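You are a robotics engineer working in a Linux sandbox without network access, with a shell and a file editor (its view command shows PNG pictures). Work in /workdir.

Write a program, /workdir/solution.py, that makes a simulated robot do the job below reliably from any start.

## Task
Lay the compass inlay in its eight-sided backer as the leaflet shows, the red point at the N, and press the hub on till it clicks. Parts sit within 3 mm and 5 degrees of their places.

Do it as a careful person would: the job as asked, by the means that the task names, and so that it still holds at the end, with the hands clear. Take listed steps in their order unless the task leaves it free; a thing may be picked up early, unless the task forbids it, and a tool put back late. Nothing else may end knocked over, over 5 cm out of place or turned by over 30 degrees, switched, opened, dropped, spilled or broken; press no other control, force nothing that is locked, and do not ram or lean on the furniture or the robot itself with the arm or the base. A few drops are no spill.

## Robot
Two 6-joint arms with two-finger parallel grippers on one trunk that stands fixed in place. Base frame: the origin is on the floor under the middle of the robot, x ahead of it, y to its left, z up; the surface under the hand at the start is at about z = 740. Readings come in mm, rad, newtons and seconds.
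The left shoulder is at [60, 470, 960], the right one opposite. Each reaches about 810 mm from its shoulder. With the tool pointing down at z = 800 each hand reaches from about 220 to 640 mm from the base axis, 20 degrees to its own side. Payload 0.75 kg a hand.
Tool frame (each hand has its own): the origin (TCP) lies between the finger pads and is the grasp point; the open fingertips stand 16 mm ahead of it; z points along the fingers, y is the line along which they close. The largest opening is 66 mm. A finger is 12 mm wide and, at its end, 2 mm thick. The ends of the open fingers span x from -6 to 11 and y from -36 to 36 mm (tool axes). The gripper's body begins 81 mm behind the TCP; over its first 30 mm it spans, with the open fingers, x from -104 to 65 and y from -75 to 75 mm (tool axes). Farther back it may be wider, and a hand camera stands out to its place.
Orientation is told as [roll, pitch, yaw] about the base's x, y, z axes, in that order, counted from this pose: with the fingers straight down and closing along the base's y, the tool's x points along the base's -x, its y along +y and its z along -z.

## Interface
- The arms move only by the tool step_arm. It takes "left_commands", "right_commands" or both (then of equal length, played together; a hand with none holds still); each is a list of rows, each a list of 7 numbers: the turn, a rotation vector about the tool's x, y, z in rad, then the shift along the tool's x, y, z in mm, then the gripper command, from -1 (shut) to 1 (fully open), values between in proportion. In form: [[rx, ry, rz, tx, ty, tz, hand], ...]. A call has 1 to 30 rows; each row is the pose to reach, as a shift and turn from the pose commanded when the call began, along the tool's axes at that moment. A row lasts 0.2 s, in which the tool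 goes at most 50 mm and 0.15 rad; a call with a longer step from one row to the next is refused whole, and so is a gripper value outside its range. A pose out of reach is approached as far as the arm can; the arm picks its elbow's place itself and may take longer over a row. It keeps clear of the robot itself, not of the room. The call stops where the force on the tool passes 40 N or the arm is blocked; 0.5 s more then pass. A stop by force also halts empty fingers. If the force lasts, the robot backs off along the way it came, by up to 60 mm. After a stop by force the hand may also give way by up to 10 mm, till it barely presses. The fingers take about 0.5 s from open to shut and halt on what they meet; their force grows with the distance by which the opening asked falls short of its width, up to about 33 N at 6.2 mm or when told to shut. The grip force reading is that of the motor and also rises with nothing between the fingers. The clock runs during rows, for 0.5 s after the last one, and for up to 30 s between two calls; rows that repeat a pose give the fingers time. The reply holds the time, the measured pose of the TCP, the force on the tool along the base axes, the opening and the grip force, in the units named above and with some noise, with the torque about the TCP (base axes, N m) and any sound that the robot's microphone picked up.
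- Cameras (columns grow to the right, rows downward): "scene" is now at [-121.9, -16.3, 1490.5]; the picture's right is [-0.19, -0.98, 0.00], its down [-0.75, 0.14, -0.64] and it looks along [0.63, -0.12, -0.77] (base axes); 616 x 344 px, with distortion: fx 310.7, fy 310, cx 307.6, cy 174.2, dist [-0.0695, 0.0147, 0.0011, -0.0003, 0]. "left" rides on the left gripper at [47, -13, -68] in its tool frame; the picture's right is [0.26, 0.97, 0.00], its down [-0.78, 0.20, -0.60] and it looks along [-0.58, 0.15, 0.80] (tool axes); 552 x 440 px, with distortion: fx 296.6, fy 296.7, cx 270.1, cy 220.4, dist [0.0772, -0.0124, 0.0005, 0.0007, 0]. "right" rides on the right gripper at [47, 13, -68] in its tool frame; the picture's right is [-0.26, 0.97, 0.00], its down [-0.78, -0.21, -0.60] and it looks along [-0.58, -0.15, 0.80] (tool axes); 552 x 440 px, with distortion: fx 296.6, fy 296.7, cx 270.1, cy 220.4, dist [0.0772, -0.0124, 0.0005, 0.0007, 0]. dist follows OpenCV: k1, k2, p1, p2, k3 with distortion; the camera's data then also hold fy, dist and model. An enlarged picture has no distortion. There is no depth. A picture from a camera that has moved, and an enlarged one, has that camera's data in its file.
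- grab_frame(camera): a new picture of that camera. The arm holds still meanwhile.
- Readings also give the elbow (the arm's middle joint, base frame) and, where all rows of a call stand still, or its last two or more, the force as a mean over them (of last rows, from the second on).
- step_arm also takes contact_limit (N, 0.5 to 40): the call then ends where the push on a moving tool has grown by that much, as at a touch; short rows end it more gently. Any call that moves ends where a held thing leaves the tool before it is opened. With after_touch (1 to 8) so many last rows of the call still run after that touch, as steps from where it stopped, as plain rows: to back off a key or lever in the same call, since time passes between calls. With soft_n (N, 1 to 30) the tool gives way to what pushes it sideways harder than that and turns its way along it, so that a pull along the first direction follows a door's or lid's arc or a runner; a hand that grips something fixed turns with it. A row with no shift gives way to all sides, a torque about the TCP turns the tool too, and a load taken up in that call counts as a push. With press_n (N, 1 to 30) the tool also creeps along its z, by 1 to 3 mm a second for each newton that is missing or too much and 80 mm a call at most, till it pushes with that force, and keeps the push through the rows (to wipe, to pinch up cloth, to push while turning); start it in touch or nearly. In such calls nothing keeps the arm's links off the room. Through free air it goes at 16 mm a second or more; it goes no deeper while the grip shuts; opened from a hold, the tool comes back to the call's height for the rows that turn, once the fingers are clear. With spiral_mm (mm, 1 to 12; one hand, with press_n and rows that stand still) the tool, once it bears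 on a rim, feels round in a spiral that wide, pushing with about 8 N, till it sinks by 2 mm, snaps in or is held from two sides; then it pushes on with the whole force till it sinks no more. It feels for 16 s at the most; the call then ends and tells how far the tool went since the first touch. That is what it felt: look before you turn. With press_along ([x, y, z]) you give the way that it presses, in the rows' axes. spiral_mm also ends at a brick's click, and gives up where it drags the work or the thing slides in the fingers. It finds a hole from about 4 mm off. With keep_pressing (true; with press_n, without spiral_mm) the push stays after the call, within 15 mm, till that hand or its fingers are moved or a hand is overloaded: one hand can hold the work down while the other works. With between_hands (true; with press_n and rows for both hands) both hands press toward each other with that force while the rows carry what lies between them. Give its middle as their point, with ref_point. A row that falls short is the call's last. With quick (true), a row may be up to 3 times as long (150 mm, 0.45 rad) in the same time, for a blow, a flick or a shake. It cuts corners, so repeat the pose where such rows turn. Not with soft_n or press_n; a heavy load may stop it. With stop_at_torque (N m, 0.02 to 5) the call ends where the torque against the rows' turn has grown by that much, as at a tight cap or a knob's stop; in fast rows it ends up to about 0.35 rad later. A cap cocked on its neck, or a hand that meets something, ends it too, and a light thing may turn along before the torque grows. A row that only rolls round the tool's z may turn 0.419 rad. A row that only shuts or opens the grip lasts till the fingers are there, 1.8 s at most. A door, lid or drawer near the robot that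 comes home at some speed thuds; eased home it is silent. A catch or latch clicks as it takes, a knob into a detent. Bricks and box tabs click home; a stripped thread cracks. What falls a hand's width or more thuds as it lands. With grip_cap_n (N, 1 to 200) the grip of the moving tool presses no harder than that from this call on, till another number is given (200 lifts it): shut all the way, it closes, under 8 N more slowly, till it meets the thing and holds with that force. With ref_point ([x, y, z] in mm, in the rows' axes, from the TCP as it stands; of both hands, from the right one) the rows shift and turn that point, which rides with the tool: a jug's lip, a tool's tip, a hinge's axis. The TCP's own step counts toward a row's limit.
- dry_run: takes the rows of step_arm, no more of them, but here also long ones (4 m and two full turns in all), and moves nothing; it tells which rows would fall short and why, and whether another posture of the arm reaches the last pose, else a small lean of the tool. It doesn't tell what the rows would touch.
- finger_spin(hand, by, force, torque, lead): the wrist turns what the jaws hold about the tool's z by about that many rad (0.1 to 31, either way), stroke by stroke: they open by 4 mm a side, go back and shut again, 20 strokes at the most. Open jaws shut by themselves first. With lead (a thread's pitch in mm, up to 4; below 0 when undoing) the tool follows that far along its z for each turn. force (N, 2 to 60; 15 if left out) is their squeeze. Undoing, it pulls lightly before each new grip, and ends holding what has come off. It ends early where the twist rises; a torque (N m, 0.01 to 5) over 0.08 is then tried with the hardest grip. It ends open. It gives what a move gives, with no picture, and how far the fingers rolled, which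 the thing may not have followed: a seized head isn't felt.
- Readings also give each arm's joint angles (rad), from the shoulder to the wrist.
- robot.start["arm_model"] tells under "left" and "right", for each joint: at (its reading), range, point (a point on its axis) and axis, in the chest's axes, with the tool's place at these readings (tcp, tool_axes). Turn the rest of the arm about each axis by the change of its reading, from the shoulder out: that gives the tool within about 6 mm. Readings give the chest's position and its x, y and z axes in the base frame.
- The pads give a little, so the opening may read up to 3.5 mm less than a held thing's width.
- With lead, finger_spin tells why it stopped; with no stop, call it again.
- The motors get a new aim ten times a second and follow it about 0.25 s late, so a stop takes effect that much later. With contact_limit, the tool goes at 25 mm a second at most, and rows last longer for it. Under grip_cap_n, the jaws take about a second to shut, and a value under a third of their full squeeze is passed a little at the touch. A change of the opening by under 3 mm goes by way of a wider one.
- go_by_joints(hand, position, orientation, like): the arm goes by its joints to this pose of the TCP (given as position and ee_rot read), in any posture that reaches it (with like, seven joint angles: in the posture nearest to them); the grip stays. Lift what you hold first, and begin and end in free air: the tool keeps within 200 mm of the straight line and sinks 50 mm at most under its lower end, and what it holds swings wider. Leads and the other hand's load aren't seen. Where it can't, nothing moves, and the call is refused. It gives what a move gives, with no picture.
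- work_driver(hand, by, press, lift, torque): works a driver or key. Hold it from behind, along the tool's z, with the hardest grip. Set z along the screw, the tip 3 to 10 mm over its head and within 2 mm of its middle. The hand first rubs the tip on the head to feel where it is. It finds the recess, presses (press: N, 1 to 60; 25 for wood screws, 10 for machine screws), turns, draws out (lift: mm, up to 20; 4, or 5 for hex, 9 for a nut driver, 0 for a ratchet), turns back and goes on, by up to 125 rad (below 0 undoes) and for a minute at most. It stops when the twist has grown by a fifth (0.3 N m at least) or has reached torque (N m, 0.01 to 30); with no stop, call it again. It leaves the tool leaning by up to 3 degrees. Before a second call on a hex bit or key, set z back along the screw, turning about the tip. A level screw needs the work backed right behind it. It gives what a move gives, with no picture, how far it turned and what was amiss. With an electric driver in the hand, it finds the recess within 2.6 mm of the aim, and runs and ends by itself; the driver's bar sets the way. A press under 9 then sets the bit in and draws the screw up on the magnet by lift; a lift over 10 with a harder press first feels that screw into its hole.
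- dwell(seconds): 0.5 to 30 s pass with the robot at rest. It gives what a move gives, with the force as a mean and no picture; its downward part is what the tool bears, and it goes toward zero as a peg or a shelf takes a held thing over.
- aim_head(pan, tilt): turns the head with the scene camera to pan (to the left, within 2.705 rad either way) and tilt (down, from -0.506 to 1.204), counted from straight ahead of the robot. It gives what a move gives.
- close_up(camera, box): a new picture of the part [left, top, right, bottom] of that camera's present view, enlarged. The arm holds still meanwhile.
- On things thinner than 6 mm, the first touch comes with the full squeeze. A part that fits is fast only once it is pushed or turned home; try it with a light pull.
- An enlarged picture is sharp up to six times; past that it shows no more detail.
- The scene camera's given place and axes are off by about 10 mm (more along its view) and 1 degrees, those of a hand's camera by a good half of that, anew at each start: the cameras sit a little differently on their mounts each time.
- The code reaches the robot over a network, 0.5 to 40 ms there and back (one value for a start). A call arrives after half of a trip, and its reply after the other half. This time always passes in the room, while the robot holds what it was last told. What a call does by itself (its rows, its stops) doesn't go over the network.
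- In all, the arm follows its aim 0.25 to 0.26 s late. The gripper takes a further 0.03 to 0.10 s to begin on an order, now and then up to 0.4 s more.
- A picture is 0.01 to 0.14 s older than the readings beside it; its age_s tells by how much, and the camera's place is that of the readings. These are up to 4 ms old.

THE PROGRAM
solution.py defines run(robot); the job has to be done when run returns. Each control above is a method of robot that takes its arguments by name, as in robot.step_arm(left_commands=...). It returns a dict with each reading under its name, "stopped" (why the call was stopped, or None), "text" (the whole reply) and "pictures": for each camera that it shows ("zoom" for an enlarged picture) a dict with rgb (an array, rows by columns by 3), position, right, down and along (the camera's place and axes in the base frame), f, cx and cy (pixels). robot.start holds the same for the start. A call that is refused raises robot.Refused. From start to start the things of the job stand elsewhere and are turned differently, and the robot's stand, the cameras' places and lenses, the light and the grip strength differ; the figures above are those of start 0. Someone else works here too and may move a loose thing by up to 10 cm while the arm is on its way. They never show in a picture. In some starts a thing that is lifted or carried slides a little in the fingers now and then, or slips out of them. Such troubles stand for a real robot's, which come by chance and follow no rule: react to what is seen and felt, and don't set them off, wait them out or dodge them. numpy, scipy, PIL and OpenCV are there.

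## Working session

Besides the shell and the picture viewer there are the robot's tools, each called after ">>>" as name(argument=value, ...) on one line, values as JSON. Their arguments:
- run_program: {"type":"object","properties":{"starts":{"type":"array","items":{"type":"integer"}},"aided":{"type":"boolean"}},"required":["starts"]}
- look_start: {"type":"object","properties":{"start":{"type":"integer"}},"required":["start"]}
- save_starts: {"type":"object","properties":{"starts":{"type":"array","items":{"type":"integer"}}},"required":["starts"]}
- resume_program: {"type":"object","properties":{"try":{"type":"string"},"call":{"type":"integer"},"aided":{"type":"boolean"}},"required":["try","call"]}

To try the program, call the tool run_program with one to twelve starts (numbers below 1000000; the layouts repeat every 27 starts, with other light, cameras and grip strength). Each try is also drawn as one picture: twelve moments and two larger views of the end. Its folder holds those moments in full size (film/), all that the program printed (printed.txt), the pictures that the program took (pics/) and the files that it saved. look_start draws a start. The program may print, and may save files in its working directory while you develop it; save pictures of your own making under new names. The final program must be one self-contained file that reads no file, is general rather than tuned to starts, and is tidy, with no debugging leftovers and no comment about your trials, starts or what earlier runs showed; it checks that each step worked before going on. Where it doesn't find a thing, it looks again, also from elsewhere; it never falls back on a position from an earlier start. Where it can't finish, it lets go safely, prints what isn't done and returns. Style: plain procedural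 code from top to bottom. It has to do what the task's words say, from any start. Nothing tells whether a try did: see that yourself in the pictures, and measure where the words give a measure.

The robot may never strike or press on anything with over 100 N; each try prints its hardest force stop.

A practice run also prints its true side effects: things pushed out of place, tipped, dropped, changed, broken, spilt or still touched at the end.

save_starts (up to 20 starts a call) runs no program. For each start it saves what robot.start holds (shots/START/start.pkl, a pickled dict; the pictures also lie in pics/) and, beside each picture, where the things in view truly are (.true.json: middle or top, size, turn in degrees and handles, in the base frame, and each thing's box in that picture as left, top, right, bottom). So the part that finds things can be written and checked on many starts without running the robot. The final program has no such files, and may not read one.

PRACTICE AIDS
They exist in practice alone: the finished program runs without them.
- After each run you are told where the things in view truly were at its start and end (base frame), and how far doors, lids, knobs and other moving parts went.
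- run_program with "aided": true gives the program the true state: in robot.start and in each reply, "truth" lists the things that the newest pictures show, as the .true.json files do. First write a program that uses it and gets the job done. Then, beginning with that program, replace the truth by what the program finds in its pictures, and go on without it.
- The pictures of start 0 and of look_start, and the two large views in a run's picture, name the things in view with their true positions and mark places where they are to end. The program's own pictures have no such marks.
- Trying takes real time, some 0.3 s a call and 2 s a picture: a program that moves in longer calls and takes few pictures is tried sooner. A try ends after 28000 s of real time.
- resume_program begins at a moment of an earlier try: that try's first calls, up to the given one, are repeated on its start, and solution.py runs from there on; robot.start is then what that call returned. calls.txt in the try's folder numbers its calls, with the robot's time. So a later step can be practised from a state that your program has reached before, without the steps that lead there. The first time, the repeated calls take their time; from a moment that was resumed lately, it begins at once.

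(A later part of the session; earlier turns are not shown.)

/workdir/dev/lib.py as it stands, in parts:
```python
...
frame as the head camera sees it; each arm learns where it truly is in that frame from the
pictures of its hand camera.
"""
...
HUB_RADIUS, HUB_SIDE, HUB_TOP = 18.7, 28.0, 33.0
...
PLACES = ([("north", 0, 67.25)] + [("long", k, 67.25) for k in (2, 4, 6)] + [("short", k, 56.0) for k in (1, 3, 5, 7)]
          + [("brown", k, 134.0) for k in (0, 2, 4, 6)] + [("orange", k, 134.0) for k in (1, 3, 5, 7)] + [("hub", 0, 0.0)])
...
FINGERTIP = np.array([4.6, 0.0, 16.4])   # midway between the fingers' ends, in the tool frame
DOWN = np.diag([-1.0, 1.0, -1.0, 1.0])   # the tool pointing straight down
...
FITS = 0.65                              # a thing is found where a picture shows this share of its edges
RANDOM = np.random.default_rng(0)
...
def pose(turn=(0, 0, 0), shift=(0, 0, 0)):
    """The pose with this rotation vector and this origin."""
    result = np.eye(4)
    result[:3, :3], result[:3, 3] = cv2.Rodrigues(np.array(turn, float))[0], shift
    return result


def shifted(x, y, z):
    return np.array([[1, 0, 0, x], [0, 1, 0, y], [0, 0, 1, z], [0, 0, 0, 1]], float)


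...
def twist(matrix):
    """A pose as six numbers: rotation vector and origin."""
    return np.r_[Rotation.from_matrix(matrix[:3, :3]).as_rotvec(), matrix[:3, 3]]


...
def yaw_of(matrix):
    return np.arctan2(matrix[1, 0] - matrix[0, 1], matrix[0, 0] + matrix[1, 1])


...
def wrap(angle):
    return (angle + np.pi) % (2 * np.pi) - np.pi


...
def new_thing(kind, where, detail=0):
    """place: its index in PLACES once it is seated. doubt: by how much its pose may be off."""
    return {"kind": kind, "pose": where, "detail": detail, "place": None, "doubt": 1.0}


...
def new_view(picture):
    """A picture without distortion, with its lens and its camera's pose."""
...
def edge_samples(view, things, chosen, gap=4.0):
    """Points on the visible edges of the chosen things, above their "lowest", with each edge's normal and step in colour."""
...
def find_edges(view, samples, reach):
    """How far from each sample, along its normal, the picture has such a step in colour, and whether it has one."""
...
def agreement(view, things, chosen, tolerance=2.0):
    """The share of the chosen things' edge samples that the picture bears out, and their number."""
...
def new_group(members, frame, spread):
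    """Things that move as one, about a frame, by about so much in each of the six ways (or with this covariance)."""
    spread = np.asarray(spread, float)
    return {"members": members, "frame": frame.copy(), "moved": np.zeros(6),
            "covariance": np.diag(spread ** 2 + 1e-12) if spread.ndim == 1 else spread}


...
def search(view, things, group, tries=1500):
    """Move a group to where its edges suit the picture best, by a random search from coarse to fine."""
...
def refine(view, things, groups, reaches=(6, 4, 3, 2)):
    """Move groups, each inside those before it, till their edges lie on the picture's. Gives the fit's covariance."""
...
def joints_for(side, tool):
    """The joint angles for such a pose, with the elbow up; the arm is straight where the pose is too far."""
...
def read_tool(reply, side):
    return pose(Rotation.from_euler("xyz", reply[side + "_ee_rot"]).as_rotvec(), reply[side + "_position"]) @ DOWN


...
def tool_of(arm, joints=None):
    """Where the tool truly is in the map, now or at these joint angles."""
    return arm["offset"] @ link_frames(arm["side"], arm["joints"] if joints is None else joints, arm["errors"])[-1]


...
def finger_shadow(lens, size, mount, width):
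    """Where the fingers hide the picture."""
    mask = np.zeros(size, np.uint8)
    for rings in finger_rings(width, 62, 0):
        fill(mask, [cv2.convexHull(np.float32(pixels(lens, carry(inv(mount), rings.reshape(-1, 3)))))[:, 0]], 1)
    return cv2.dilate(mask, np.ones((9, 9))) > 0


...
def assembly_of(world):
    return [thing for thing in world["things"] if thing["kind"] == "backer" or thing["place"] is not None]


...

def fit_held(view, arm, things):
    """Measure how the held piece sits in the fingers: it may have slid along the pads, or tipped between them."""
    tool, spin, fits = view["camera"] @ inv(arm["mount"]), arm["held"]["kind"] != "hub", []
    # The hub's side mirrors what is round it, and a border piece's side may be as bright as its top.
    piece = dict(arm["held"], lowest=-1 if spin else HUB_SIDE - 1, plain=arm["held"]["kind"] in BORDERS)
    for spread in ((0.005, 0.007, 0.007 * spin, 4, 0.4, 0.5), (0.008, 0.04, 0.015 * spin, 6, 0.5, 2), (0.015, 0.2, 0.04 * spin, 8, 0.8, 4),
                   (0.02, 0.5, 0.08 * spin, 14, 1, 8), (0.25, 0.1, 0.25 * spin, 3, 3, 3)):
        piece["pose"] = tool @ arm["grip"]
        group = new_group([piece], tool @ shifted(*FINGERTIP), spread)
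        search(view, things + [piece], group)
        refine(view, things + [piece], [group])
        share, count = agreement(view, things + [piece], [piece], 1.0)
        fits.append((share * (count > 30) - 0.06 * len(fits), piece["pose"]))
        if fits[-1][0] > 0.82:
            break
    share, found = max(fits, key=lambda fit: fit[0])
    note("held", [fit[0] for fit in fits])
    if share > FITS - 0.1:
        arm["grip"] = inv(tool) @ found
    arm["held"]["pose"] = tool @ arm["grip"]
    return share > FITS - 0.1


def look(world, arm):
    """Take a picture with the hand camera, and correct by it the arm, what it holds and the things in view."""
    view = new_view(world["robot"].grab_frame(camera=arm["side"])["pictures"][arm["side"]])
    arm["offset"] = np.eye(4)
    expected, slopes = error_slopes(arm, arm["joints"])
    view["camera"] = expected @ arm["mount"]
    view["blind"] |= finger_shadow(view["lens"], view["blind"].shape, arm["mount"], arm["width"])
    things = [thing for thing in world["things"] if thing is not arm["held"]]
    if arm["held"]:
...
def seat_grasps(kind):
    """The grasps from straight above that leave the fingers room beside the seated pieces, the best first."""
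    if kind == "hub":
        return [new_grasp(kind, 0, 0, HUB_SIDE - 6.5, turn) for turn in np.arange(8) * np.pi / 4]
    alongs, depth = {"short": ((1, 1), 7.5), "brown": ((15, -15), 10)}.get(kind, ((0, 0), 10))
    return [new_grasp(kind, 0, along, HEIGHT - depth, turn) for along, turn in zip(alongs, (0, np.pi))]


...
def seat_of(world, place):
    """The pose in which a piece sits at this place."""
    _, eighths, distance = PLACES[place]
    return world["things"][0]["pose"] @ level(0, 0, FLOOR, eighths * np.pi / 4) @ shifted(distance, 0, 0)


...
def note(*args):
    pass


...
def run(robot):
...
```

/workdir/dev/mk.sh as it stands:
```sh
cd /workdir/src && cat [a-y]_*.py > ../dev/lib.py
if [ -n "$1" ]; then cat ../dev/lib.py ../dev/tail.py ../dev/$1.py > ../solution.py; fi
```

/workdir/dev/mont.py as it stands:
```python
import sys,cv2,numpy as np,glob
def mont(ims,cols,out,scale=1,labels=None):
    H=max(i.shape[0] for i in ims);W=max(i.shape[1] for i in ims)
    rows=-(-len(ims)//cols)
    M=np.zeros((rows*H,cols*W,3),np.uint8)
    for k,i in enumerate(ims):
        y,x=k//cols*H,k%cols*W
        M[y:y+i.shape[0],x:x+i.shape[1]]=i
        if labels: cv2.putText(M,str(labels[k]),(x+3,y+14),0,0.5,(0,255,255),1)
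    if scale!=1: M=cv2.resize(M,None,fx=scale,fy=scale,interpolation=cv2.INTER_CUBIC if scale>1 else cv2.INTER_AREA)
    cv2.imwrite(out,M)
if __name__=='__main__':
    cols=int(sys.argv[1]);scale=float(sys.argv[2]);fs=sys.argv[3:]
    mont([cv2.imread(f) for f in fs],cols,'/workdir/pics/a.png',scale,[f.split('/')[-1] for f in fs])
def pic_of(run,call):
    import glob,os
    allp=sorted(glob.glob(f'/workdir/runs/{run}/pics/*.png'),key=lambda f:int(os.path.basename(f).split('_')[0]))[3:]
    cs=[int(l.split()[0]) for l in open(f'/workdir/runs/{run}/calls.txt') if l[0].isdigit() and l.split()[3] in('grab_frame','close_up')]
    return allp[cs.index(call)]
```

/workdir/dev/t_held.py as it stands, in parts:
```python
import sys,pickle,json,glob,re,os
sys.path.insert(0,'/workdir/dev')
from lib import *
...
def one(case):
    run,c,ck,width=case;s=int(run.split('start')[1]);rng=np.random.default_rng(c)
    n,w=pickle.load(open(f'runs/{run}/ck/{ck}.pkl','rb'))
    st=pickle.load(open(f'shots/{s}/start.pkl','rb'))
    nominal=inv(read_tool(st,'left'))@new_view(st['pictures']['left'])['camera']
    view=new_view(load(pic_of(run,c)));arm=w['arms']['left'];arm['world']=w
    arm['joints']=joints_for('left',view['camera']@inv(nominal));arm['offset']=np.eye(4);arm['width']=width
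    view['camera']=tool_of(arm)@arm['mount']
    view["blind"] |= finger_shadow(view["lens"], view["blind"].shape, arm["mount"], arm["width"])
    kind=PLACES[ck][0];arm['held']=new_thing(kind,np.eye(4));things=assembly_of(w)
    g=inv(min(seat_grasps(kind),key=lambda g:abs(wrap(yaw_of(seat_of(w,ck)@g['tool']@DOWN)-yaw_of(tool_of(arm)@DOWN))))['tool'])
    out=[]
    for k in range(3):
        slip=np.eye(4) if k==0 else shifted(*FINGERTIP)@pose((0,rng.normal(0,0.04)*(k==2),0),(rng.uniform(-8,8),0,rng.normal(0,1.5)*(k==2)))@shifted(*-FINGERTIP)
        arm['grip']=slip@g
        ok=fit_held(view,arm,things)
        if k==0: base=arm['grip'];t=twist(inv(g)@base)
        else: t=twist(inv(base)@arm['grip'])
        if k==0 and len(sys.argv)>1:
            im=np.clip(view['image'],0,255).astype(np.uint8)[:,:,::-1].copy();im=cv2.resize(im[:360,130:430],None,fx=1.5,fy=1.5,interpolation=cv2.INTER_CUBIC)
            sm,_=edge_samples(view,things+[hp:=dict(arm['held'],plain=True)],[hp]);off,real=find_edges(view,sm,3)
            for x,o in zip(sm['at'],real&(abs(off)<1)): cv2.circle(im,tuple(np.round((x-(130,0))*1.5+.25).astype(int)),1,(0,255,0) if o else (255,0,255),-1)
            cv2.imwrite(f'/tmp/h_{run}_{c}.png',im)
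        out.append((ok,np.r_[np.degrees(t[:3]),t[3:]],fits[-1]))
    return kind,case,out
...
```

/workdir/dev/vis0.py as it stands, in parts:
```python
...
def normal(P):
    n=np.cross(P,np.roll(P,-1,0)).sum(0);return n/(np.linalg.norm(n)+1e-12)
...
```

View /workdir/pics/a.png

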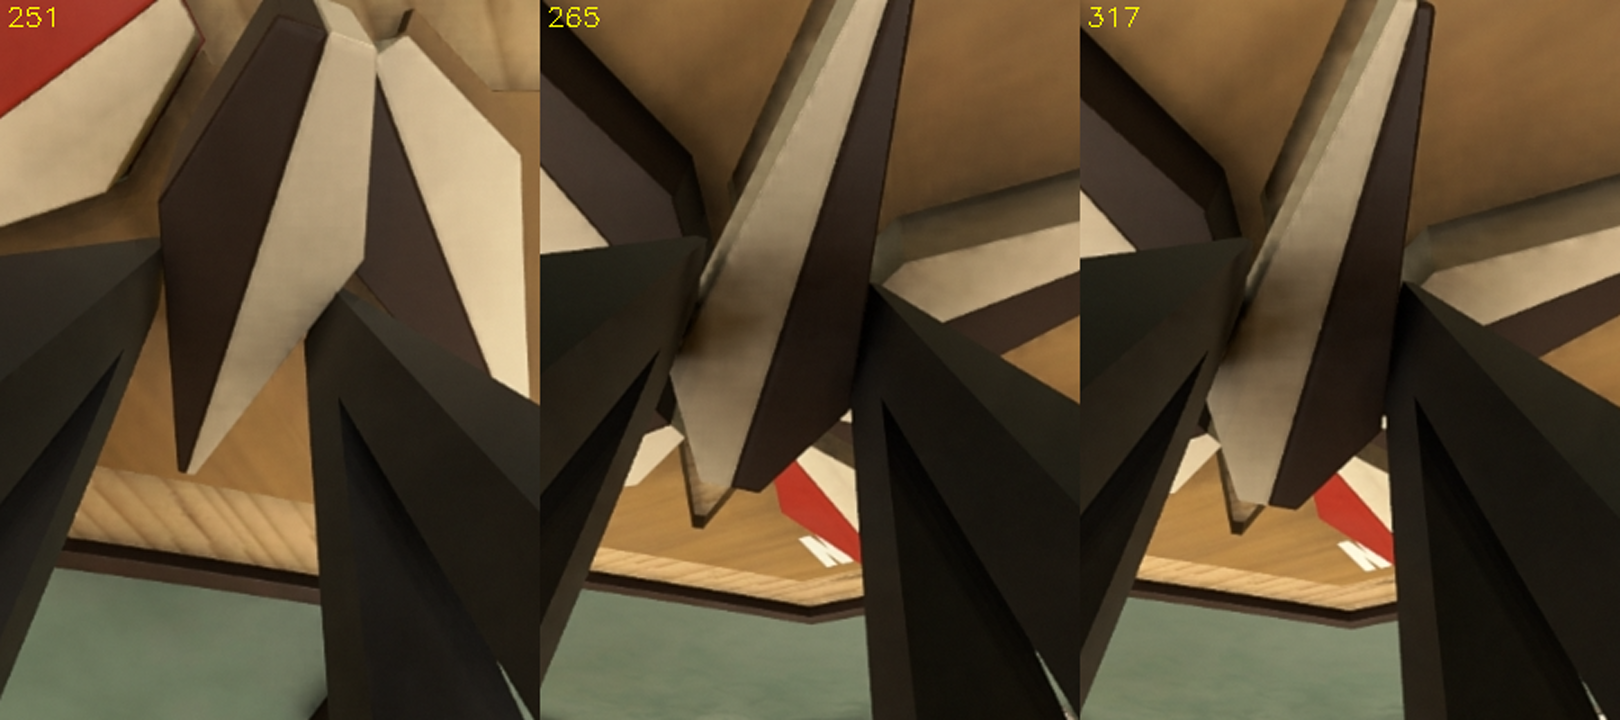

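```bash
cd /workdir; sh dev/mk.sh; cat > dev/t_h2.py <<'E'
import sys,pickle,json
sys.path.insert(0,'/workdir/dev')
from lib import *
import lib
from mont import mont,pic_of
np.set_printoptions(suppress=True,precision=2,linewidth=200)
def load(f):
    d=json.load(open(f[:-4]+'.json'));d['rgb']=cv2.imread(f)[:,:,::-1].copy();return d
def setup(run,c,ck,width):
    s=int(run.split('start')[1])
    n,w=pickle.load(open(f'runs/{run}/ck/{ck}.pkl','rb'))
    st=pickle.load(open(f'shots/{s}/start.pkl','rb'))
    nominal=inv(read_tool(st,'left'))@new_view(st['pictures']['left'])['camera']
    view=new_view(load(pic_of(run,c)));arm=w['arms']['left'];arm['world']=w
    arm['joints']=joints_for('left',view['camera']@inv(nominal));arm['offset']=np.eye(4);arm['width']=width
    view['camera']=tool_of(arm)@arm['mount']
    view["blind"] |= finger_shadow(view["lens"], view["blind"].shape, arm["mount"], arm["width"])
    kind=PLACES[ck][0];arm['held']=new_thing(kind,np.eye(4));things=assembly_of(w)
    g=inv(min(seat_grasps(kind),key=lambda g:abs(wrap(yaw_of(seat_of(w,ck)@g['tool']@DOWN)-yaw_of(tool_of(arm)@DOWN))))['tool'])
    return view,arm,things,g
def draw(view,things,p):
    im=np.clip(view['image'],0,255).astype(np.uint8)[:,:,::-1].copy();im=cv2.resize(im[:300,180:380],None,fx=3,fy=3,interpolation=cv2.INTER_CUBIC)
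    sm,_=edge_samples(view,things+[p],[p]);off,real=find_edges(view,sm,3)
    for x,o in zip(sm['at'],real&(abs(off)<1)): cv2.circle(im,tuple(np.round((x-(180,0))*3+1).astype(int)),2,(0,255,0) if o else (255,0,255),-1)
    return im
if __name__=='__main__':
  view,arm,things,g=setup('024_start4',265,5,22.7)
  ims=[]
  for z in (-2,0,1.5,3.4):
    row=[]
    for x in (-2,0,2,4,6):
        p=dict(arm['held'],pose=tool_of(arm)@g@shifted(x,0,z))
        gr=new_group([p],tool_of(arm)@shifted(*FINGERTIP),(0.005,0.001,0.007,0.01,0.4,0.01));refine(view,things+[p],[gr])
        row.append(agreement(view,things+[p],[p],1.0)[0])
        if (x,z) in((2,0),(4,0),(6,3.4)): ims.append(draw(view,things,p))
    print(z,np.array(row))
  mont(ims,3,'pics/a.png',1)
E
python3 dev/t_h2.py
```

```text
-2 [0.39 0.49 0.76 0.34 0.39]
0 [0.39 0.59 0.68 0.31 0.42]
1.5 [0.4  0.62 0.62 0.37 0.48]
3.4 [0.43 0.69 0.47 0.53 0.66]
```

View /workdir/pics/a.png

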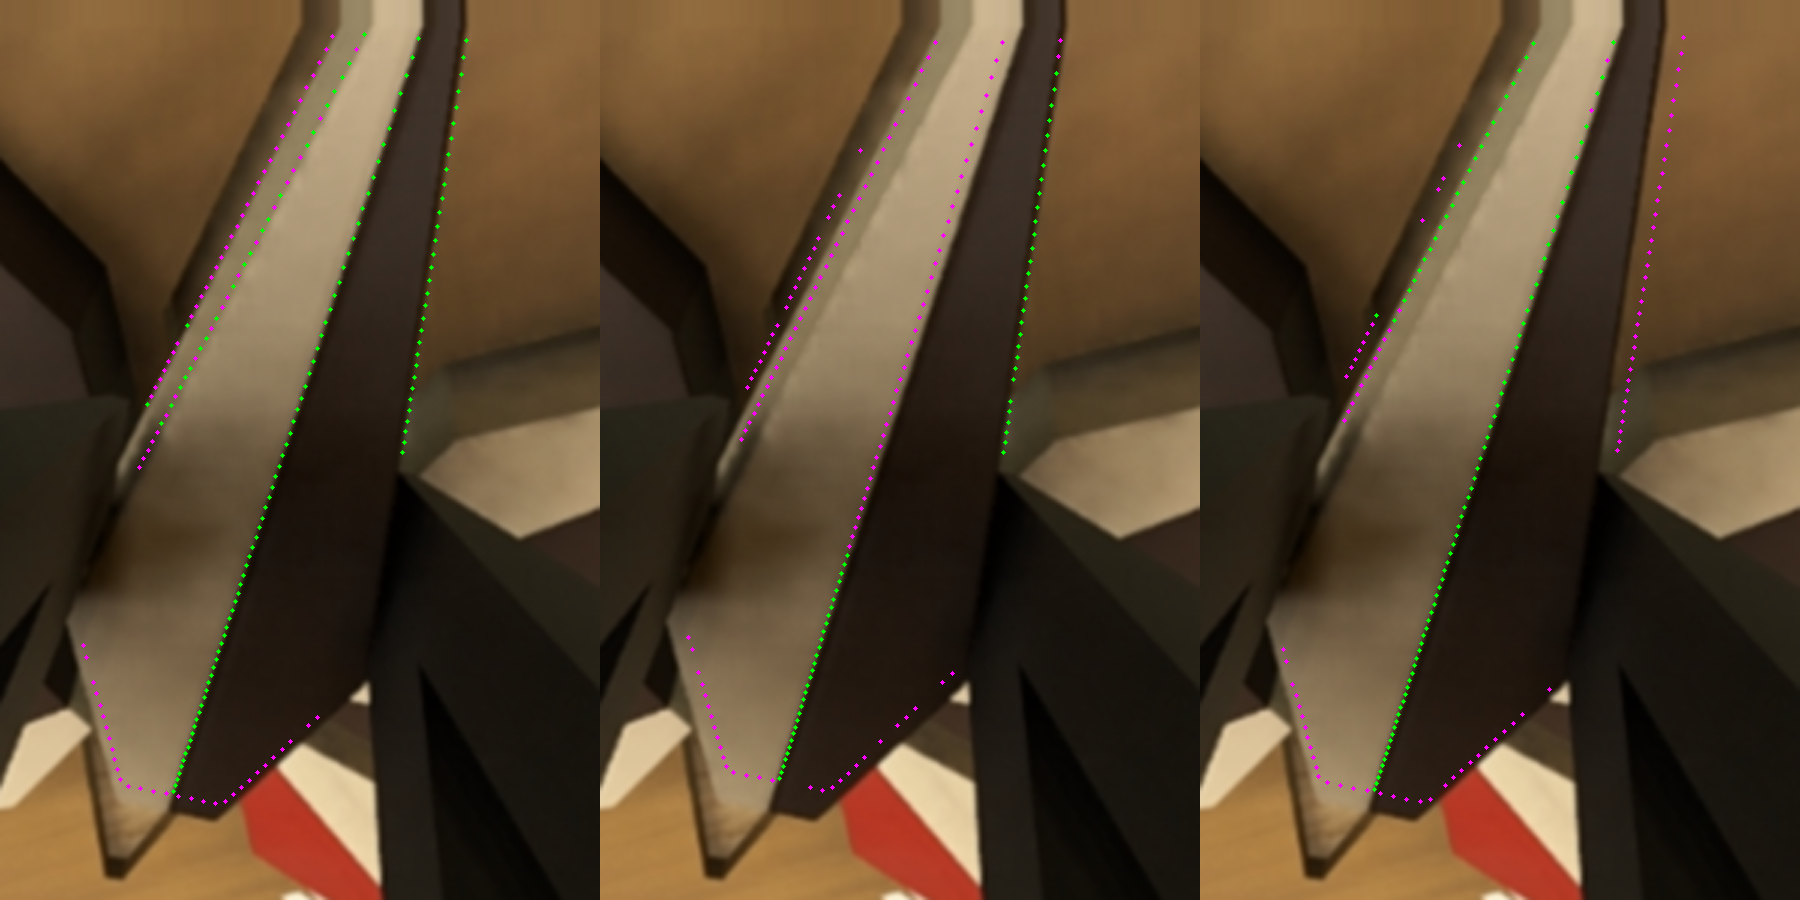

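```bash
cd /workdir; python3 - <<'E'
import json
seen={}
for t in json.load(open('shots/4/pics/000_scene.true.json'))['things']: seen[t['name']]=t['size']
print(seen)
E
cat > /tmp/t.py <<'E'
import sys;sys.path.insert(0,'/workdir/dev')
from t_h2 import *
ims=[]
for c,ck,w in ((265,5,22.7),(317,5,21.3),(331,6,22.1)):
  view,arm,things,g=setup('024_start4',c,ck,w)
  res=[]
  for k in range(30):
    p=dict(arm['held'],pose=tool_of(arm)@g@shifted(RANDOM.uniform(-3,3),0,RANDOM.uniform(-1,1)))
    gr=new_group([p],tool_of(arm)@shifted(*FINGERTIP),(0.005,0.007,0.007,4,0.4,0.5));refine(view,things+[p],[gr])
    t=twist(inv(tool_of(arm)@g)@p['pose'])
    res.append((agreement(view,things+[p],[p],1.0),np.r_[np.degrees(t[:3]),t[3:]],p))
  res.sort(key=lambda r:-r[0][0])
  for r in res[::6]: print(c,np.array(r[0]),r[1])
  ims.append(draw(view,things,res[0][2]))
mont(ims,3,'pics/a.png',1)
E
python3 /tmp/t.py
```

```text
{'north point': [33.0, 92.0, 22.0], 'long point': [33.0, 92.0, 22.0], 'short point': [26.0, 68.0, 22.0], 'brown border piece': [123.0, 32.0, 22.0], 'orange border piece': [123.0, 32.0, 22.0]}
265 [  0.87 423.  ] [ 0.03  0.15 -0.94  1.06 -0.11  1.05]
265 [  0.87 423.  ] [ 0.03  0.2  -0.95  1.04 -0.12  1.04]
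265 [  0.86 423.  ] [ 0.04  0.11 -0.94  1.07 -0.1   1.09]
265 [  0.86 426.  ] [ 0.02 -0.01 -0.92  1.11 -0.09  1.24]
265 [  0.85 424.  ] [ 0.02 -0.05 -0.92  1.12 -0.09  1.27]
317 [  0.89 407.  ] [ 0.01  0.4   0.06 -2.64  0.13  1.64]
317 [  0.88 407.  ] [ 0.02  0.3   0.07 -2.61  0.15  1.74]
317 [  0.88 407.  ] [ 0.    0.35  0.07 -2.62  0.14  1.69]
317 [  0.87 408.  ] [-0.02  0.58  0.04 -2.71  0.1   1.45]
317 [  0.71 405.  ] [ 0.01  0.04  0.11  4.45 -0.05 -0.06]
331 [  0.83 441.  ] [-0.14 -0.27  0.31  0.49 -0.03 -0.18]
331 [  0.83 442.  ] [-0.11 -0.34  0.31  0.52 -0.01 -0.26]
331 [  0.83 444.  ] [-0.15 -0.27  0.32  0.51 -0.04 -0.15]
331 [  0.82 442.  ] [-0.16 -0.25  0.32  0.47 -0.05 -0.11]
331 [  0.81 446.  ] [-0.18 -0.15  0.33  0.44 -0.07 -0.01]
```

View /workdir/pics/a.png

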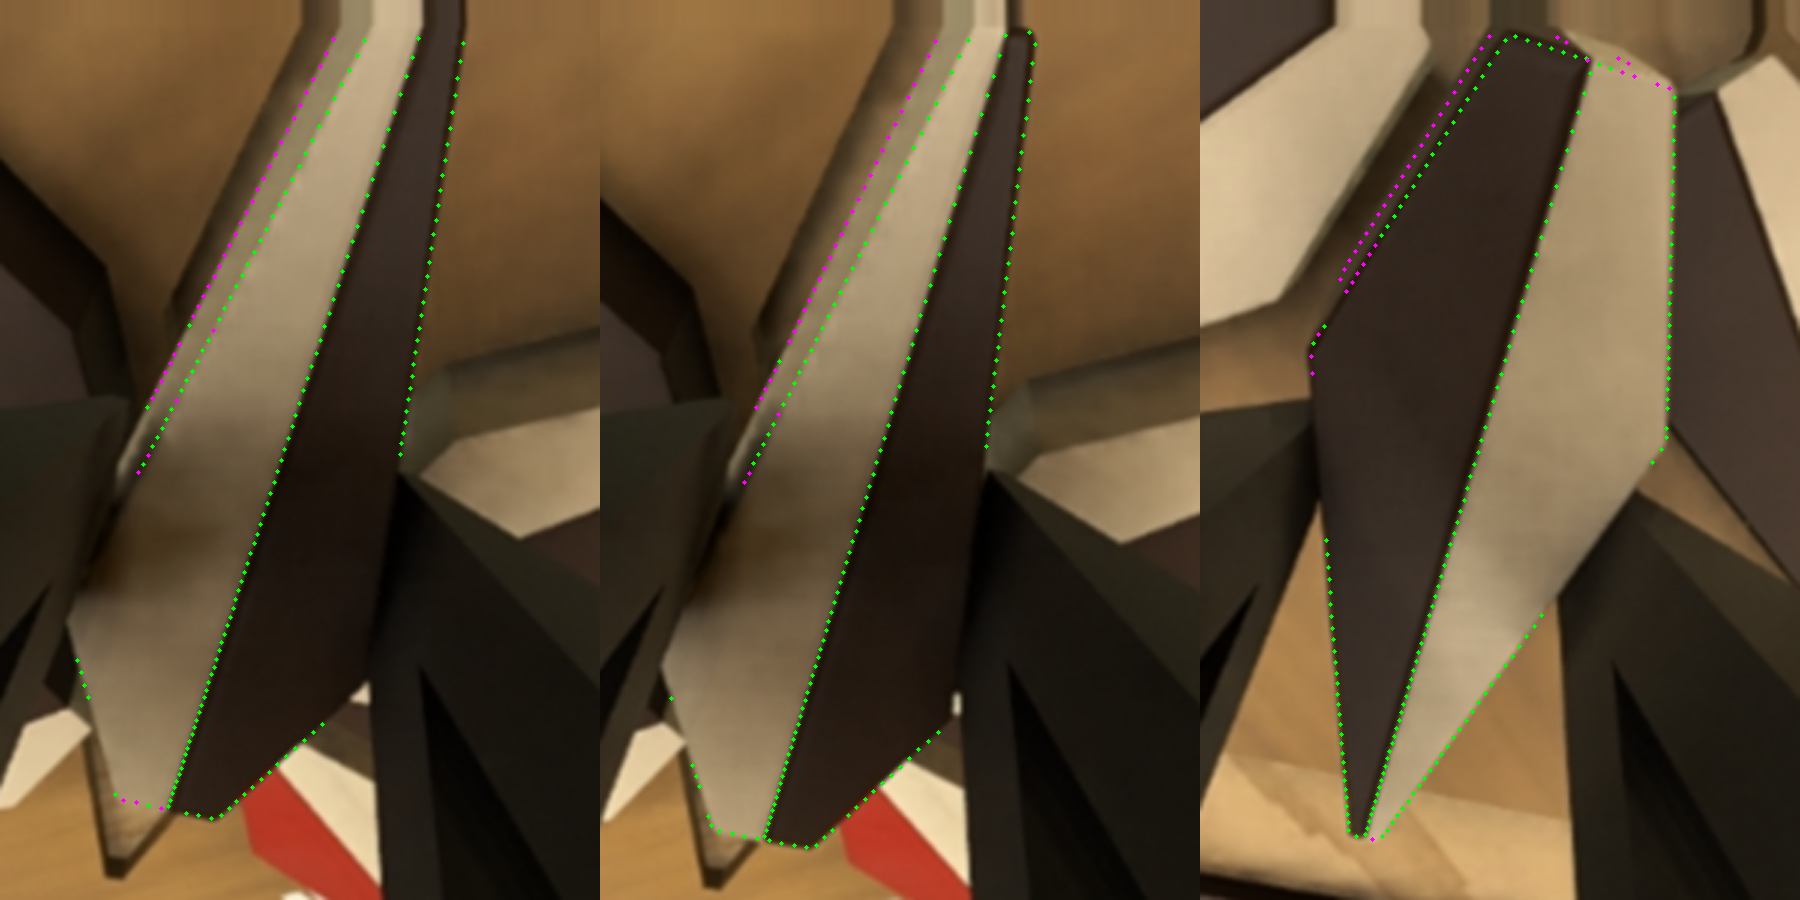

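```bash
cd /workdir; cp dev/lib.py dev/lib_old.py; python3 - <<'E'
import re
p='src/e_hand.py';s=open(p).read()
a=s.index('    for spread in ((0.005, 0.007, 0.007 * spin');b=s.index('    share, found = max(fits')
s=s[:a]+'''    spreads = ((0.005, 0.007, 0.007 * spin, 4, 0.4, 0.5), (0.008, 0.04, 0.015 * spin, 6, 0.5, 2), (0.015, 0.2, 0.04 * spin, 8, 0.8, 4),
               (0.02, 0.5, 0.08 * spin, 14, 1, 8), (0.25, 0.1, 0.25 * spin, 3, 3, 3))
    tries = [(0, slide) for slide in (0, 3, -3, 6, -6, 9, -9)] + [(rank, None) for rank in range(len(spreads))]
    for rank, slide in tries:
        piece["pose"] = tool @ shifted(slide or 0, 0, 0) @ arm["grip"]
        group = new_group([piece], tool @ shifted(*FINGERTIP), spreads[rank])
        if slide is None:
            search(view, things + [piece], group)
        refine(view, things + [piece], [group])
        share, count = agreement(view, things + [piece], [piece], 1.0)
        fits.append((share * (count > 30) - 0.06 * rank, piece["pose"]))
        if fits[-1][0] > 0.82:
            break
'''+s[b:]
open(p,'w').write(s)
E
sh dev/mk.sh; cat > dev/t_h3.py <<'E'
import sys,glob,time
sys.path.insert(0,'/workdir/dev')
from t_h2 import *
import lib_old
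from multiprocessing import Pool
cv2.setNumThreads(1)
fits=[]
lib.note=lib_old.note=lambda *a:fits.append(max(a[1]))
cases=[]
for f in sorted(glob.glob('runs/02[24]_start*/log.txt')):
    run=f.split('/')[1];L=open(f).read().split('\n');ck=0;first=True
    for i,l in enumerate(L):
        if '== checkpoint' in l: ck=int(l.split()[3]);first=True
        if 'chg' in l and 'over' in L[i+1] and ck>0 and first:
            first=False;cases.append((run,int(l.split(']')[0][1:]),ck,float(l.split(' w ')[1].split()[0])))
def one(case):
    view,arm,things,g=setup(*case);out=[];rng=np.random.default_rng(case[1])
    slips=[np.eye(4),shifted(rng.uniform(-8,8),0,0),shifted(*FINGERTIP)@pose((0,rng.normal(0,0.05),0),(rng.uniform(-4,4),0,rng.normal(0,3)))@shifted(*-FINGERTIP)]
    for L in (lib_old,lib):
        for slip in slips:
            arm['grip']=slip@g;t0=time.time();L.fit_held(view,arm,things);t=twist(inv(g)@arm['grip'])
            out.append(np.r_[np.degrees(t[:3]),t[3:],fits[-1],time.time()-t0])
    return PLACES[case[2]][0],case,np.array(out)
if __name__=='__main__':
    sel=[c for i,c in enumerate(cases) if PLACES[c[2]][0] in('short',) or i%2==0]
    R=Pool(2).map(one,sel);pickle.dump(R,open('/tmp/R.pkl','wb'))
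    for kind in ('long','short','brown','orange','hub'):
        A=np.array([o for kk,c,o in R if kk==kind]);print(kind,len(A))
        for k in range(6):
            D=A[:,k,:6]-A[:,3,:6]*(k%3>0)
            print('  ','old new'.split()[k//3],k%3,'rms',np.sqrt((D**2).mean(0)),'max',abs(D).max(0)[[1,3,5]],'share %.2f %.2f t %.1f'%(A[:,k,6].mean(),A[:,k,6].min(),A[:,k,7].mean()))
E
time python3 dev/t_h3.py
```

```text
long 16
   old 0 rms [0.33 0.22 0.46 2.2  0.18 0.88] max [0.46 7.62 2.1 ] share 0.88 0.78 t 0.6
   old 1 rms [0.02 0.05 0.01 0.05 0.01 0.03] max [0.14 0.17 0.08] share 0.88 0.78 t 0.6
   old 2 rms [0.21 1.04 0.17 0.24 0.06 0.3 ] max [2.44 0.58 0.66] share 0.84 0.74 t 1.0
   new 0 rms [0.32 0.21 0.45 2.17 0.18 0.88] max [0.35 7.43 2.09] share 0.88 0.78 t 0.3
   new 1 rms [0.01 0.02 0.01 0.03 0.01 0.01] max [0.05 0.09 0.03] share 0.88 0.78 t 0.3
   new 2 rms [0.22 1.12 0.18 0.25 0.06 0.32] max [2.45 0.59 0.67] share 0.84 0.74 t 1.0
short 32
   old 0 rms [1.03 1.25 1.49 1.2  0.49 1.35] max [4.58 3.56 4.52] share 0.80 0.69 t 1.3
   old 1 rms [0.29 1.03 0.13 1.42 0.2  1.21] max [4.64 6.34 5.6 ] share 0.80 0.68 t 1.2
   old 2 rms [1.57 1.78 0.34 1.64 0.66 1.64] max [6.37 6.56 6.04] share 0.78 0.67 t 1.5
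   new 0 rms [0.18 0.69 1.51 1.54 0.25 0.86] max [3.6  5.76 2.69] share 0.81 0.72 t 1.1
   new 1 rms [0.07 0.24 0.05 0.05 0.01 0.06] max [1.31 0.21 0.28] share 0.81 0.72 t 1.1
   new 2 rms [0.23 1.59 0.26 1.09 0.18 1.16] max [4.54 5.53 5.05] share 0.79 0.73 t 1.6
brown 16
   old 0 rms [0.25 0.08 0.26 0.18 1.2  0.9 ] max [0.16 0.31 1.45] share 0.97 0.90 t 0.3
   old 1 rms [0.03 0.03 0.01 0.04 0.51 0.08] max [0.11 0.16 0.3 ] share 0.97 0.93 t 0.3
   old 2 rms [0.71 0.12 0.21 0.08 0.89 0.23] max [0.26 0.23 0.59] share 0.93 0.83 t 0.4
   new 0 rms [0.26 0.09 0.25 0.16 1.03 0.91] max [0.19 0.27 1.46] share 0.95 0.84 t 0.0
   new 1 rms [0.11 0.02 0.05 0.08 3.84 0.17] max [0.05 0.32 0.64] share 0.94 0.83 t 0.1
   new 2 rms [0.75 0.11 0.24 0.11 1.02 0.31] max [0.21 0.27 0.82] share 0.93 0.84 t 0.5
orange 16
   old 0 rms [0.29 0.11 0.24 0.26 0.86 1.76] max [0.26 0.65 4.18] share 0.93 0.84 t 0.3
   old 1 rms [0.08 0.08 0.03 0.04 0.2  0.13] max [0.3  0.14 0.52] share 0.93 0.84 t 0.3
   old 2 rms [1.93 0.15 0.68 0.44 1.63 1.17] max [0.3  1.08 3.18] share 0.88 0.71 t 0.6
   new 0 rms [0.29 0.11 0.23 0.25 0.82 1.77] max [0.26 0.68 4.17] share 0.93 0.84 t 0.1
   new 1 rms [0.04 0.05 0.02 0.03 1.61 0.09] max [0.19 0.1  0.35] share 0.92 0.84 t 0.1
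   new 2 rms [1.81 0.16 0.65 0.4  1.53 1.11] max [0.3  1.17 3.51] share 0.89 0.71 t 0.7
hub 0Traceback (most recent call last):
  File "/workdir/dev/t_h3.py", line 30, in <module>
    D=A[:,k,:6]-A[:,3,:6]*(k%3>0)
      ~^^^^^^^^
IndexError: too many indices for array: array is 1-dimensional, but 3 were indexed

real	3m13.310s
user	6m2.585s
sys	0m12.541s
```

```bash
cd /workdir; python3 - <<'E'
p='src/e_hand.py';s=open(p).read()
s=s.replace('''        if fits[-1][0] > 0.82:
            break
''','''        if slide is None and max(fit[0] for fit in fits) > 0.82:
            break
''')
open(p,'w').write(s)
import pickle,numpy as np
np.set_printoptions(suppress=True,precision=2,linewidth=200)
for k,c,o in pickle.load(open('/tmp/R.pkl','rb')):
    if k=='short' and (abs(o[0,:6]-o[3,:6]).max()>1 or abs(o[5,:6]-o[3,:6]).max()>2 or c[1]==251): print(c);print(o[[0,3,5],:7])
E
```

```text
('022_start11', 261, 7, 21.5)
[[-0.09  0.11 -0.24  0.39 -0.2  -0.03  0.74]
 [-0.09  0.09 -0.25  0.39 -0.21 -0.04  0.75]
 [ 0.26  3.44  0.09 -0.24 -0.16  1.07  0.73]]
('022_start16', 266, 6, 21.7)
[[-0.16 -0.03  0.6   0.76  0.2   0.69  0.81]
 [-0.16 -0.03  0.6   0.76  0.2   0.69  0.82]
 [-0.08 -2.5   0.05  1.82  0.37  0.17  0.79]]
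('022_start5', 266, 5, 22.9)
[[-0.    0.06 -1.35  0.78 -0.29  0.98  0.85]
 [-0.01  0.06 -1.35  0.77 -0.29  1.02  0.85]
 [ 0.03  2.63 -1.67 -0.07 -0.35  0.33  0.85]]
('024_start12', 226, 5, 21.9)
[[-0.35 -0.07  0.31  0.79 -0.02  0.99  0.8 ]
 [-0.35 -0.11  0.31  0.81 -0.02  1.    0.79]
 [ 0.24  4.43  1.01 -0.44 -0.04  2.65  0.77]]
('024_start4', 251, 4, 22.1)
[[ -1.73   4.58  -0.92  -0.7   -0.87  -4.52   0.69]
 [ -0.01   0.3   -1.41  -5.76  -0.59  -0.52   0.79]
 [  0.07   1.02  -1.34 -11.29  -1.06   4.52   0.82]]
('024_start4', 265, 5, 22.7)
[[ 5.43 -3.58 -0.28  2.23  2.3   3.9   0.7 ]
 [ 0.04  0.07 -0.93  1.08 -0.1   1.15  0.86]
 [-0.   -2.87 -0.53  1.84  0.09  2.61  0.85]]
('024_start4', 331, 6, 22.1)
[[-0.15 -0.27  0.31  0.48 -0.04 -0.17  0.83]
 [-0.15 -0.27  0.31  0.47 -0.04 -0.16  0.82]
 [-0.1   2.48  0.73 -0.24  0.03 -0.39  0.75]]
```

```bash
cd /workdir; sh dev/mk.sh; cat > /tmp/t.py <<'E'
import sys;sys.path.insert(0,'/workdir/dev')
from t_h2 import *
ims=[]
view,arm,things,g=setup('024_start4',251,4,22.1)
for x,z,pt,sp in ((-0.7,-4.5,4.6,(0.008,0.04,0.015,6,0.5,2)),(-5.8,-0.5,0.3,(0.005,0.007,0.007,4,0.4,0.5)),(-11,4.5,1,(0.008,0.04,0.015,6,0.5,2))):
    p=dict(arm['held'],pose=tool_of(arm)@g@pose((0,np.radians(pt),-0.02),(x,-0.6,z)))
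    gr=new_group([p],tool_of(arm)@shifted(*FINGERTIP),sp);refine(view,things+[p],[gr])
    t=twist(inv(tool_of(arm)@g)@p['pose'])
    print(np.array(agreement(view,things+[p],[p],1.0)),np.r_[np.degrees(t[:3]),t[3:]])
    ims.append(draw(view,things,p))
mont(ims,3,'pics/a.png',0.8)
E
python3 /tmp/t.py
```

```text
[  0.78 443.  ] [-1.13  5.19 -0.84 -0.88 -0.67 -4.35]
[  0.77 316.  ] [-0.02  0.45 -1.43 -5.86 -0.59 -0.54]
[  0.85 341.  ] [ -0.21   4.47  -0.92 -11.92  -1.29   5.37]
```

View /workdir/pics/a.png

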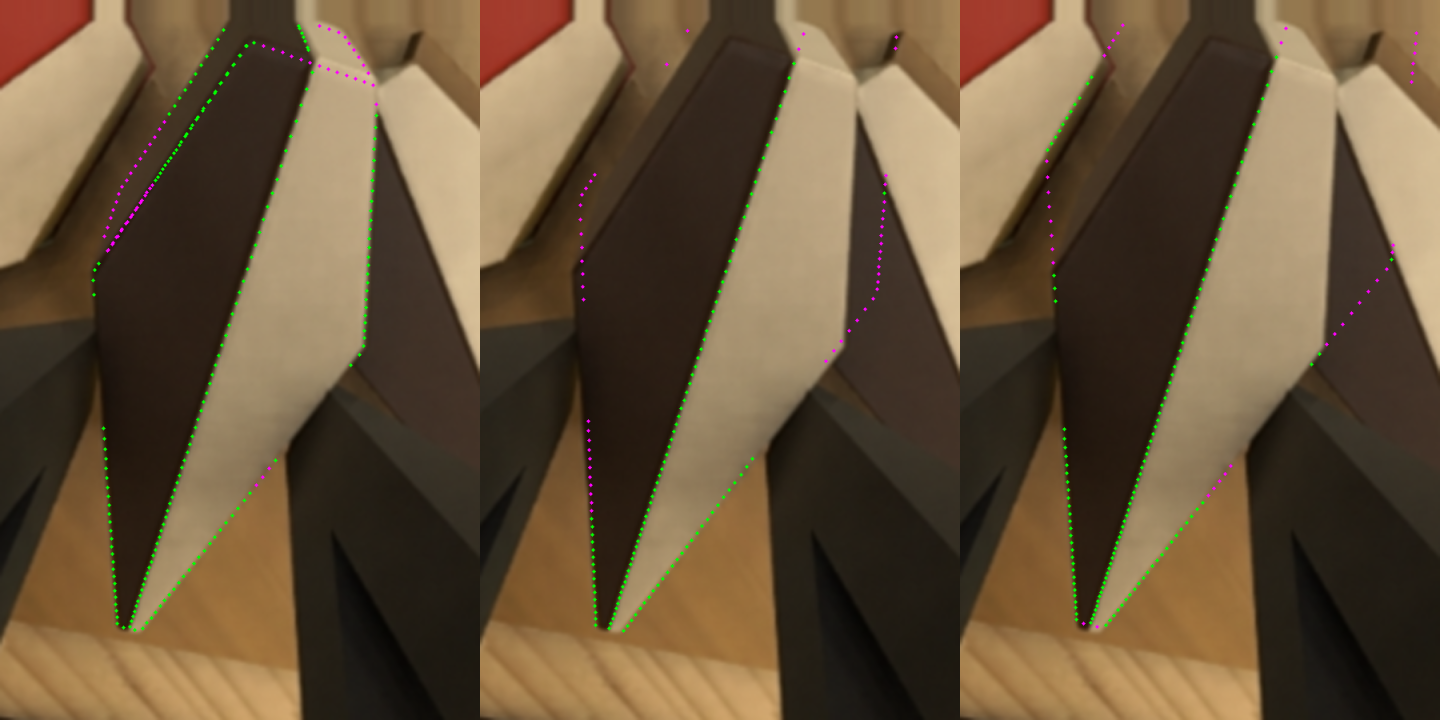

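```bash
cd /workdir; python3 - <<'E'
p='src/e_hand.py';s=open(p).read()
a=s.index('def fit_held');b=s.index('def look(')
s=s[:a]+'''def fit_held(view, arm, things):
    """Measure how the held piece sits in the fingers: it may have slid along the pads, or tipped between them."""
    tool, spin, fits = view["camera"] @ inv(arm["mount"]), arm["held"]["kind"] != "hub", []
    # The hub's side mirrors what is round it, and in the hand's shadow a piece's side may be as bright as its top.
    piece = dict(arm["held"], pose=tool @ arm["grip"], lowest=-1 if spin else HUB_SIDE - 1, plain=PLAIN(arm))
    spreads = ((0.005, 0.007, 0.007 * spin, 4, 0.4, 0.5), (0.008, 0.04, 0.015 * spin, 6, 0.5, 2), (0.015, 0.2, 0.04 * spin, 8, 0.8, 4),
               (0.02, 0.5, 0.08 * spin, 14, 1, 8), (0.25, 0.1, 0.25 * spin, 3, 3, 3))
    usual = max(agreement(view, things + [piece], [piece])[1], 60)
    for rank, slide in [(0, slide) for slide in (0, 3, -3, 6, -6, 9, -9)] + [(rank, None) for rank in range(len(spreads))]:
        piece["pose"] = tool @ shifted(slide or 0, 0, 0) @ arm["grip"]
        group = new_group([piece], tool @ shifted(*FINGERTIP), spreads[rank])
        if slide is None:
            search(view, things + [piece], group)
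        refine(view, things + [piece], [group])
        share, count = agreement(view, things + [piece], [piece], 1.0)
        fits.append((share * min(1, count / usual) - 0.04 * rank, piece["pose"]))
        if slide is None and max(fit[0] for fit in fits) > 0.82:
            break
    score, found = max(fits, key=lambda fit: fit[0])
    note("held", [fit[0] for fit in fits])
    if score > FITS - 0.15:
        arm["grip"] = inv(tool) @ found
    arm["held"]["pose"] = tool @ arm["grip"]
    return score > FITS - 0.15


'''+s[b:]
open(p,'w').write(s)
E
sh dev/mk.sh; sed 's/PLAIN(arm)/arm["held"]["kind"] in BORDERS/' dev/lib.py > dev/lib_old.py;  sed -i 's/PLAIN(arm)/spin/' dev/lib.py
sed -i "s/'brown','orange','hub')/'brown','orange')/; s/or i%2==0/or i%3==0/; s/D=A\[:,k,:6\]-A\[:,3,:6\]/D=A[:,k,:6]-A[:,k\/\/3*3,:6]/" dev/t_h3.py; time python3 dev/t_h3.py; cat > /tmp/t2.py <<'E'
import pickle,numpy as np
np.set_printoptions(suppress=True,precision=2,linewidth=200)
for k,c,o in pickle.load(open('/tmp/R.pkl','rb')):
    if k in('short','long') and (abs(o[:,3:6]-o[3,3:6]).max()>1.7 or c[1]==251): print(c);print(o[:,:7])
E
python3 /tmp/t2.py
```

```text
long 8
   old 0 rms [0.38 0.29 0.42 1.02 0.21 0.7 ] max [0.56 1.94 1.05] share 0.89 0.81 t 0.9
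   old 1 rms [0.04 0.07 0.01 0.08 0.01 0.01] max [0.19 0.23 0.04] share 0.88 0.83 t 0.7
   old 2 rms [0.16 0.86 0.11 0.23 0.07 0.27] max [1.47 0.34 0.67] share 0.83 0.77 t 1.3
   new 0 rms [0.17 0.24 0.41 0.92 0.19 0.67] max [0.54 1.6  1.09] share 0.91 0.87 t 0.7
   new 1 rms [0.06 0.06 0.01 0.07 0.02 0.03] max [0.13 0.19 0.09] share 0.91 0.85 t 0.7
   new 2 rms [0.17 0.76 0.09 0.15 0.06 0.26] max [1.51 0.25 0.68] share 0.88 0.83 t 0.9
short 32
   old 0 rms [0.36 0.92 1.6  1.1  0.31 1.18] max [4.98 2.86 4.39] share 0.81 0.72 t 1.5
   old 1 rms [0.21 0.51 0.12 0.12 0.08 0.05] max [2.86 0.68 0.24] share 0.81 0.72 t 1.6
   old 2 rms [1.84 1.54 0.25 0.49 0.73 0.76] max [4.52 1.22 1.71] share 0.78 0.71 t 1.9
   new 0 rms [0.26 1.09 1.53 1.12 0.27 1.27] max [5.26 3.48 4.07] share 0.91 0.82 t 0.7
   new 1 rms [0.04 0.16 0.02 0.04 0.04 0.33] max [0.83 0.17 1.75] share 0.90 0.80 t 0.9
   new 2 rms [0.17 1.24 0.2  0.32 0.18 1.19] max [2.67 0.82 5.46] share 0.87 0.75 t 1.0
brown 10
   old 0 rms [0.26 0.08 0.27 0.19 1.21 0.91] max [0.12 0.38 1.62] share 0.95 0.84 t 0.6
   old 1 rms [0.01 0.03 0.   0.03 0.04 0.04] max [0.1  0.09 0.13] share 0.95 0.84 t 0.6
   old 2 rms [0.57 0.13 0.24 0.09 0.44 0.24] max [0.23 0.2  0.56] share 0.92 0.80 t 0.9
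   new 0 rms [0.26 0.08 0.26 0.19 1.22 0.91] max [0.12 0.38 1.62] share 0.95 0.84 t 0.6
   new 1 rms [0.01 0.02 0.   0.02 0.04 0.04] max [0.05 0.06 0.11] share 0.95 0.84 t 0.6
   new 2 rms [0.56 0.14 0.24 0.1  0.43 0.25] max [0.24 0.24 0.62] share 0.91 0.80 t 0.9
orange 11
   old 0 rms [0.25 0.12 0.2  0.25 0.65 1.49] max [0.25 0.52 3.61] share 0.91 0.84 t 0.6
   old 1 rms [0.09 0.09 0.02 0.09 0.29 0.22] max [0.26 0.27 0.69] share 0.92 0.84 t 0.6
   old 2 rms [2.2  0.13 0.79 0.47 1.82 1.31] max [0.3  1.18 3.51] share 0.86 0.68 t 1.0
   new 0 rms [0.25 0.12 0.2  0.25 0.65 1.49] max [0.25 0.52 3.61] share 0.91 0.84 t 0.7
   new 1 rms [0.04 0.01 0.02 0.01 0.06 0.02] max [0.01 0.02 0.03] share 0.91 0.84 t 0.7
   new 2 rms [2.   0.13 0.69 0.41 1.04 1.2 ] max [0.29 1.18 3.51] share 0.86 0.67 t 1.0
('022_start16', 252, 5, 21.9)
[[ 0.02  0.31  0.58 -0.27  0.02  0.38  0.83]
 [ 0.02  0.27  0.59 -0.25  0.03  0.39  0.81]
 [ 0.08  2.32  0.15 -0.92 -0.14 -0.45  0.79]
 [ 0.13  0.26  0.57 -0.25  0.08  0.44  0.95]
 [ 0.13  0.23  0.58 -0.22  0.08  0.44  0.94]
 [ 0.32  0.88  0.47 -0.47 -0.28 -1.51  0.85]]
('022_start8', 263, 6, 22.1)
[[-0.27 -0.08  0.35  1.05  0.03  0.7   0.84]
 [-0.27 -0.08  0.35  1.05  0.03  0.7   0.84]
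 [-5.54  1.31  0.75  0.21 -2.22  2.21  0.77]
 [-0.1   0.06  0.44  0.77  0.02  0.91  0.92]
 [-0.1   0.03  0.44  0.77  0.02  0.9   0.92]
 [-0.01  0.77  0.58  0.6  -0.    1.19  0.87]]
('024_start19', 213, 4, 21.2)
[[-0.36  0.36 -1.   -0.67  0.1   0.62  0.79]
 [-0.36  0.35 -1.   -0.67  0.1   0.63  0.77]
 [-0.57  0.38 -1.08 -0.7  -0.17  1.87  0.8 ]
 [-0.32  0.16 -0.94 -0.77  0.04  0.98  0.82]
 [-0.19  0.45 -1.02 -0.9  -0.17  2.72  0.82]
 [-0.28  0.12 -1.06 -0.84 -0.18  2.48  0.87]]
('024_start19', 227, 5, 21.7)
[[-0.02  0.36 -0.32 -1.5  -0.18  1.15  0.85]
 [-0.03  0.36 -0.31 -1.59 -0.17  1.14  0.84]
 [-0.06  0.83 -0.38 -1.6  -0.11  1.85  0.81]
 [-0.13  0.37 -0.34 -1.53 -0.21  1.19  0.95]
 [-0.13  0.38 -0.34 -1.53 -0.21  1.19  0.95]
 [-0.21 -2.09 -0.08 -0.71 -0.93 -4.27  0.83]]
('024_start4', 251, 4, 22.1)
[[-1.13  4.98 -0.87 -0.82 -0.67 -4.39  0.74]
 [-1.14  4.93 -0.88 -0.81 -0.67 -4.39  0.74]
 [-0.21  4.01 -1.05 -0.42 -0.26 -4.82  0.71]
 [-0.93  5.26 -0.75 -1.07 -0.65 -4.07  0.82]
 [-0.93  5.27 -0.75 -1.08 -0.65 -4.06  0.83]
 [-0.89  5.34 -0.74 -1.1  -0.64 -4.    0.86]]
('024_start4', 331, 6, 22.1)
[[-0.08 -0.26  0.31  0.51 -0.01 -0.18  0.83]
 [-0.14 -0.29  0.31  0.49 -0.03 -0.17  0.82]
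 [-8.88  1.14  0.59 -0.17 -3.36  1.02  0.76]
 [-0.32  0.25  0.46  0.08 -0.18  0.24  0.88]
 [-0.32  0.19  0.45  0.08 -0.18  0.24  0.9 ]
 [-0.39  0.8   0.52 -0.01 -0.21  0.32  0.86]]
real	3m29.331s
user	6m38.198s
sys	0m9.591s
```

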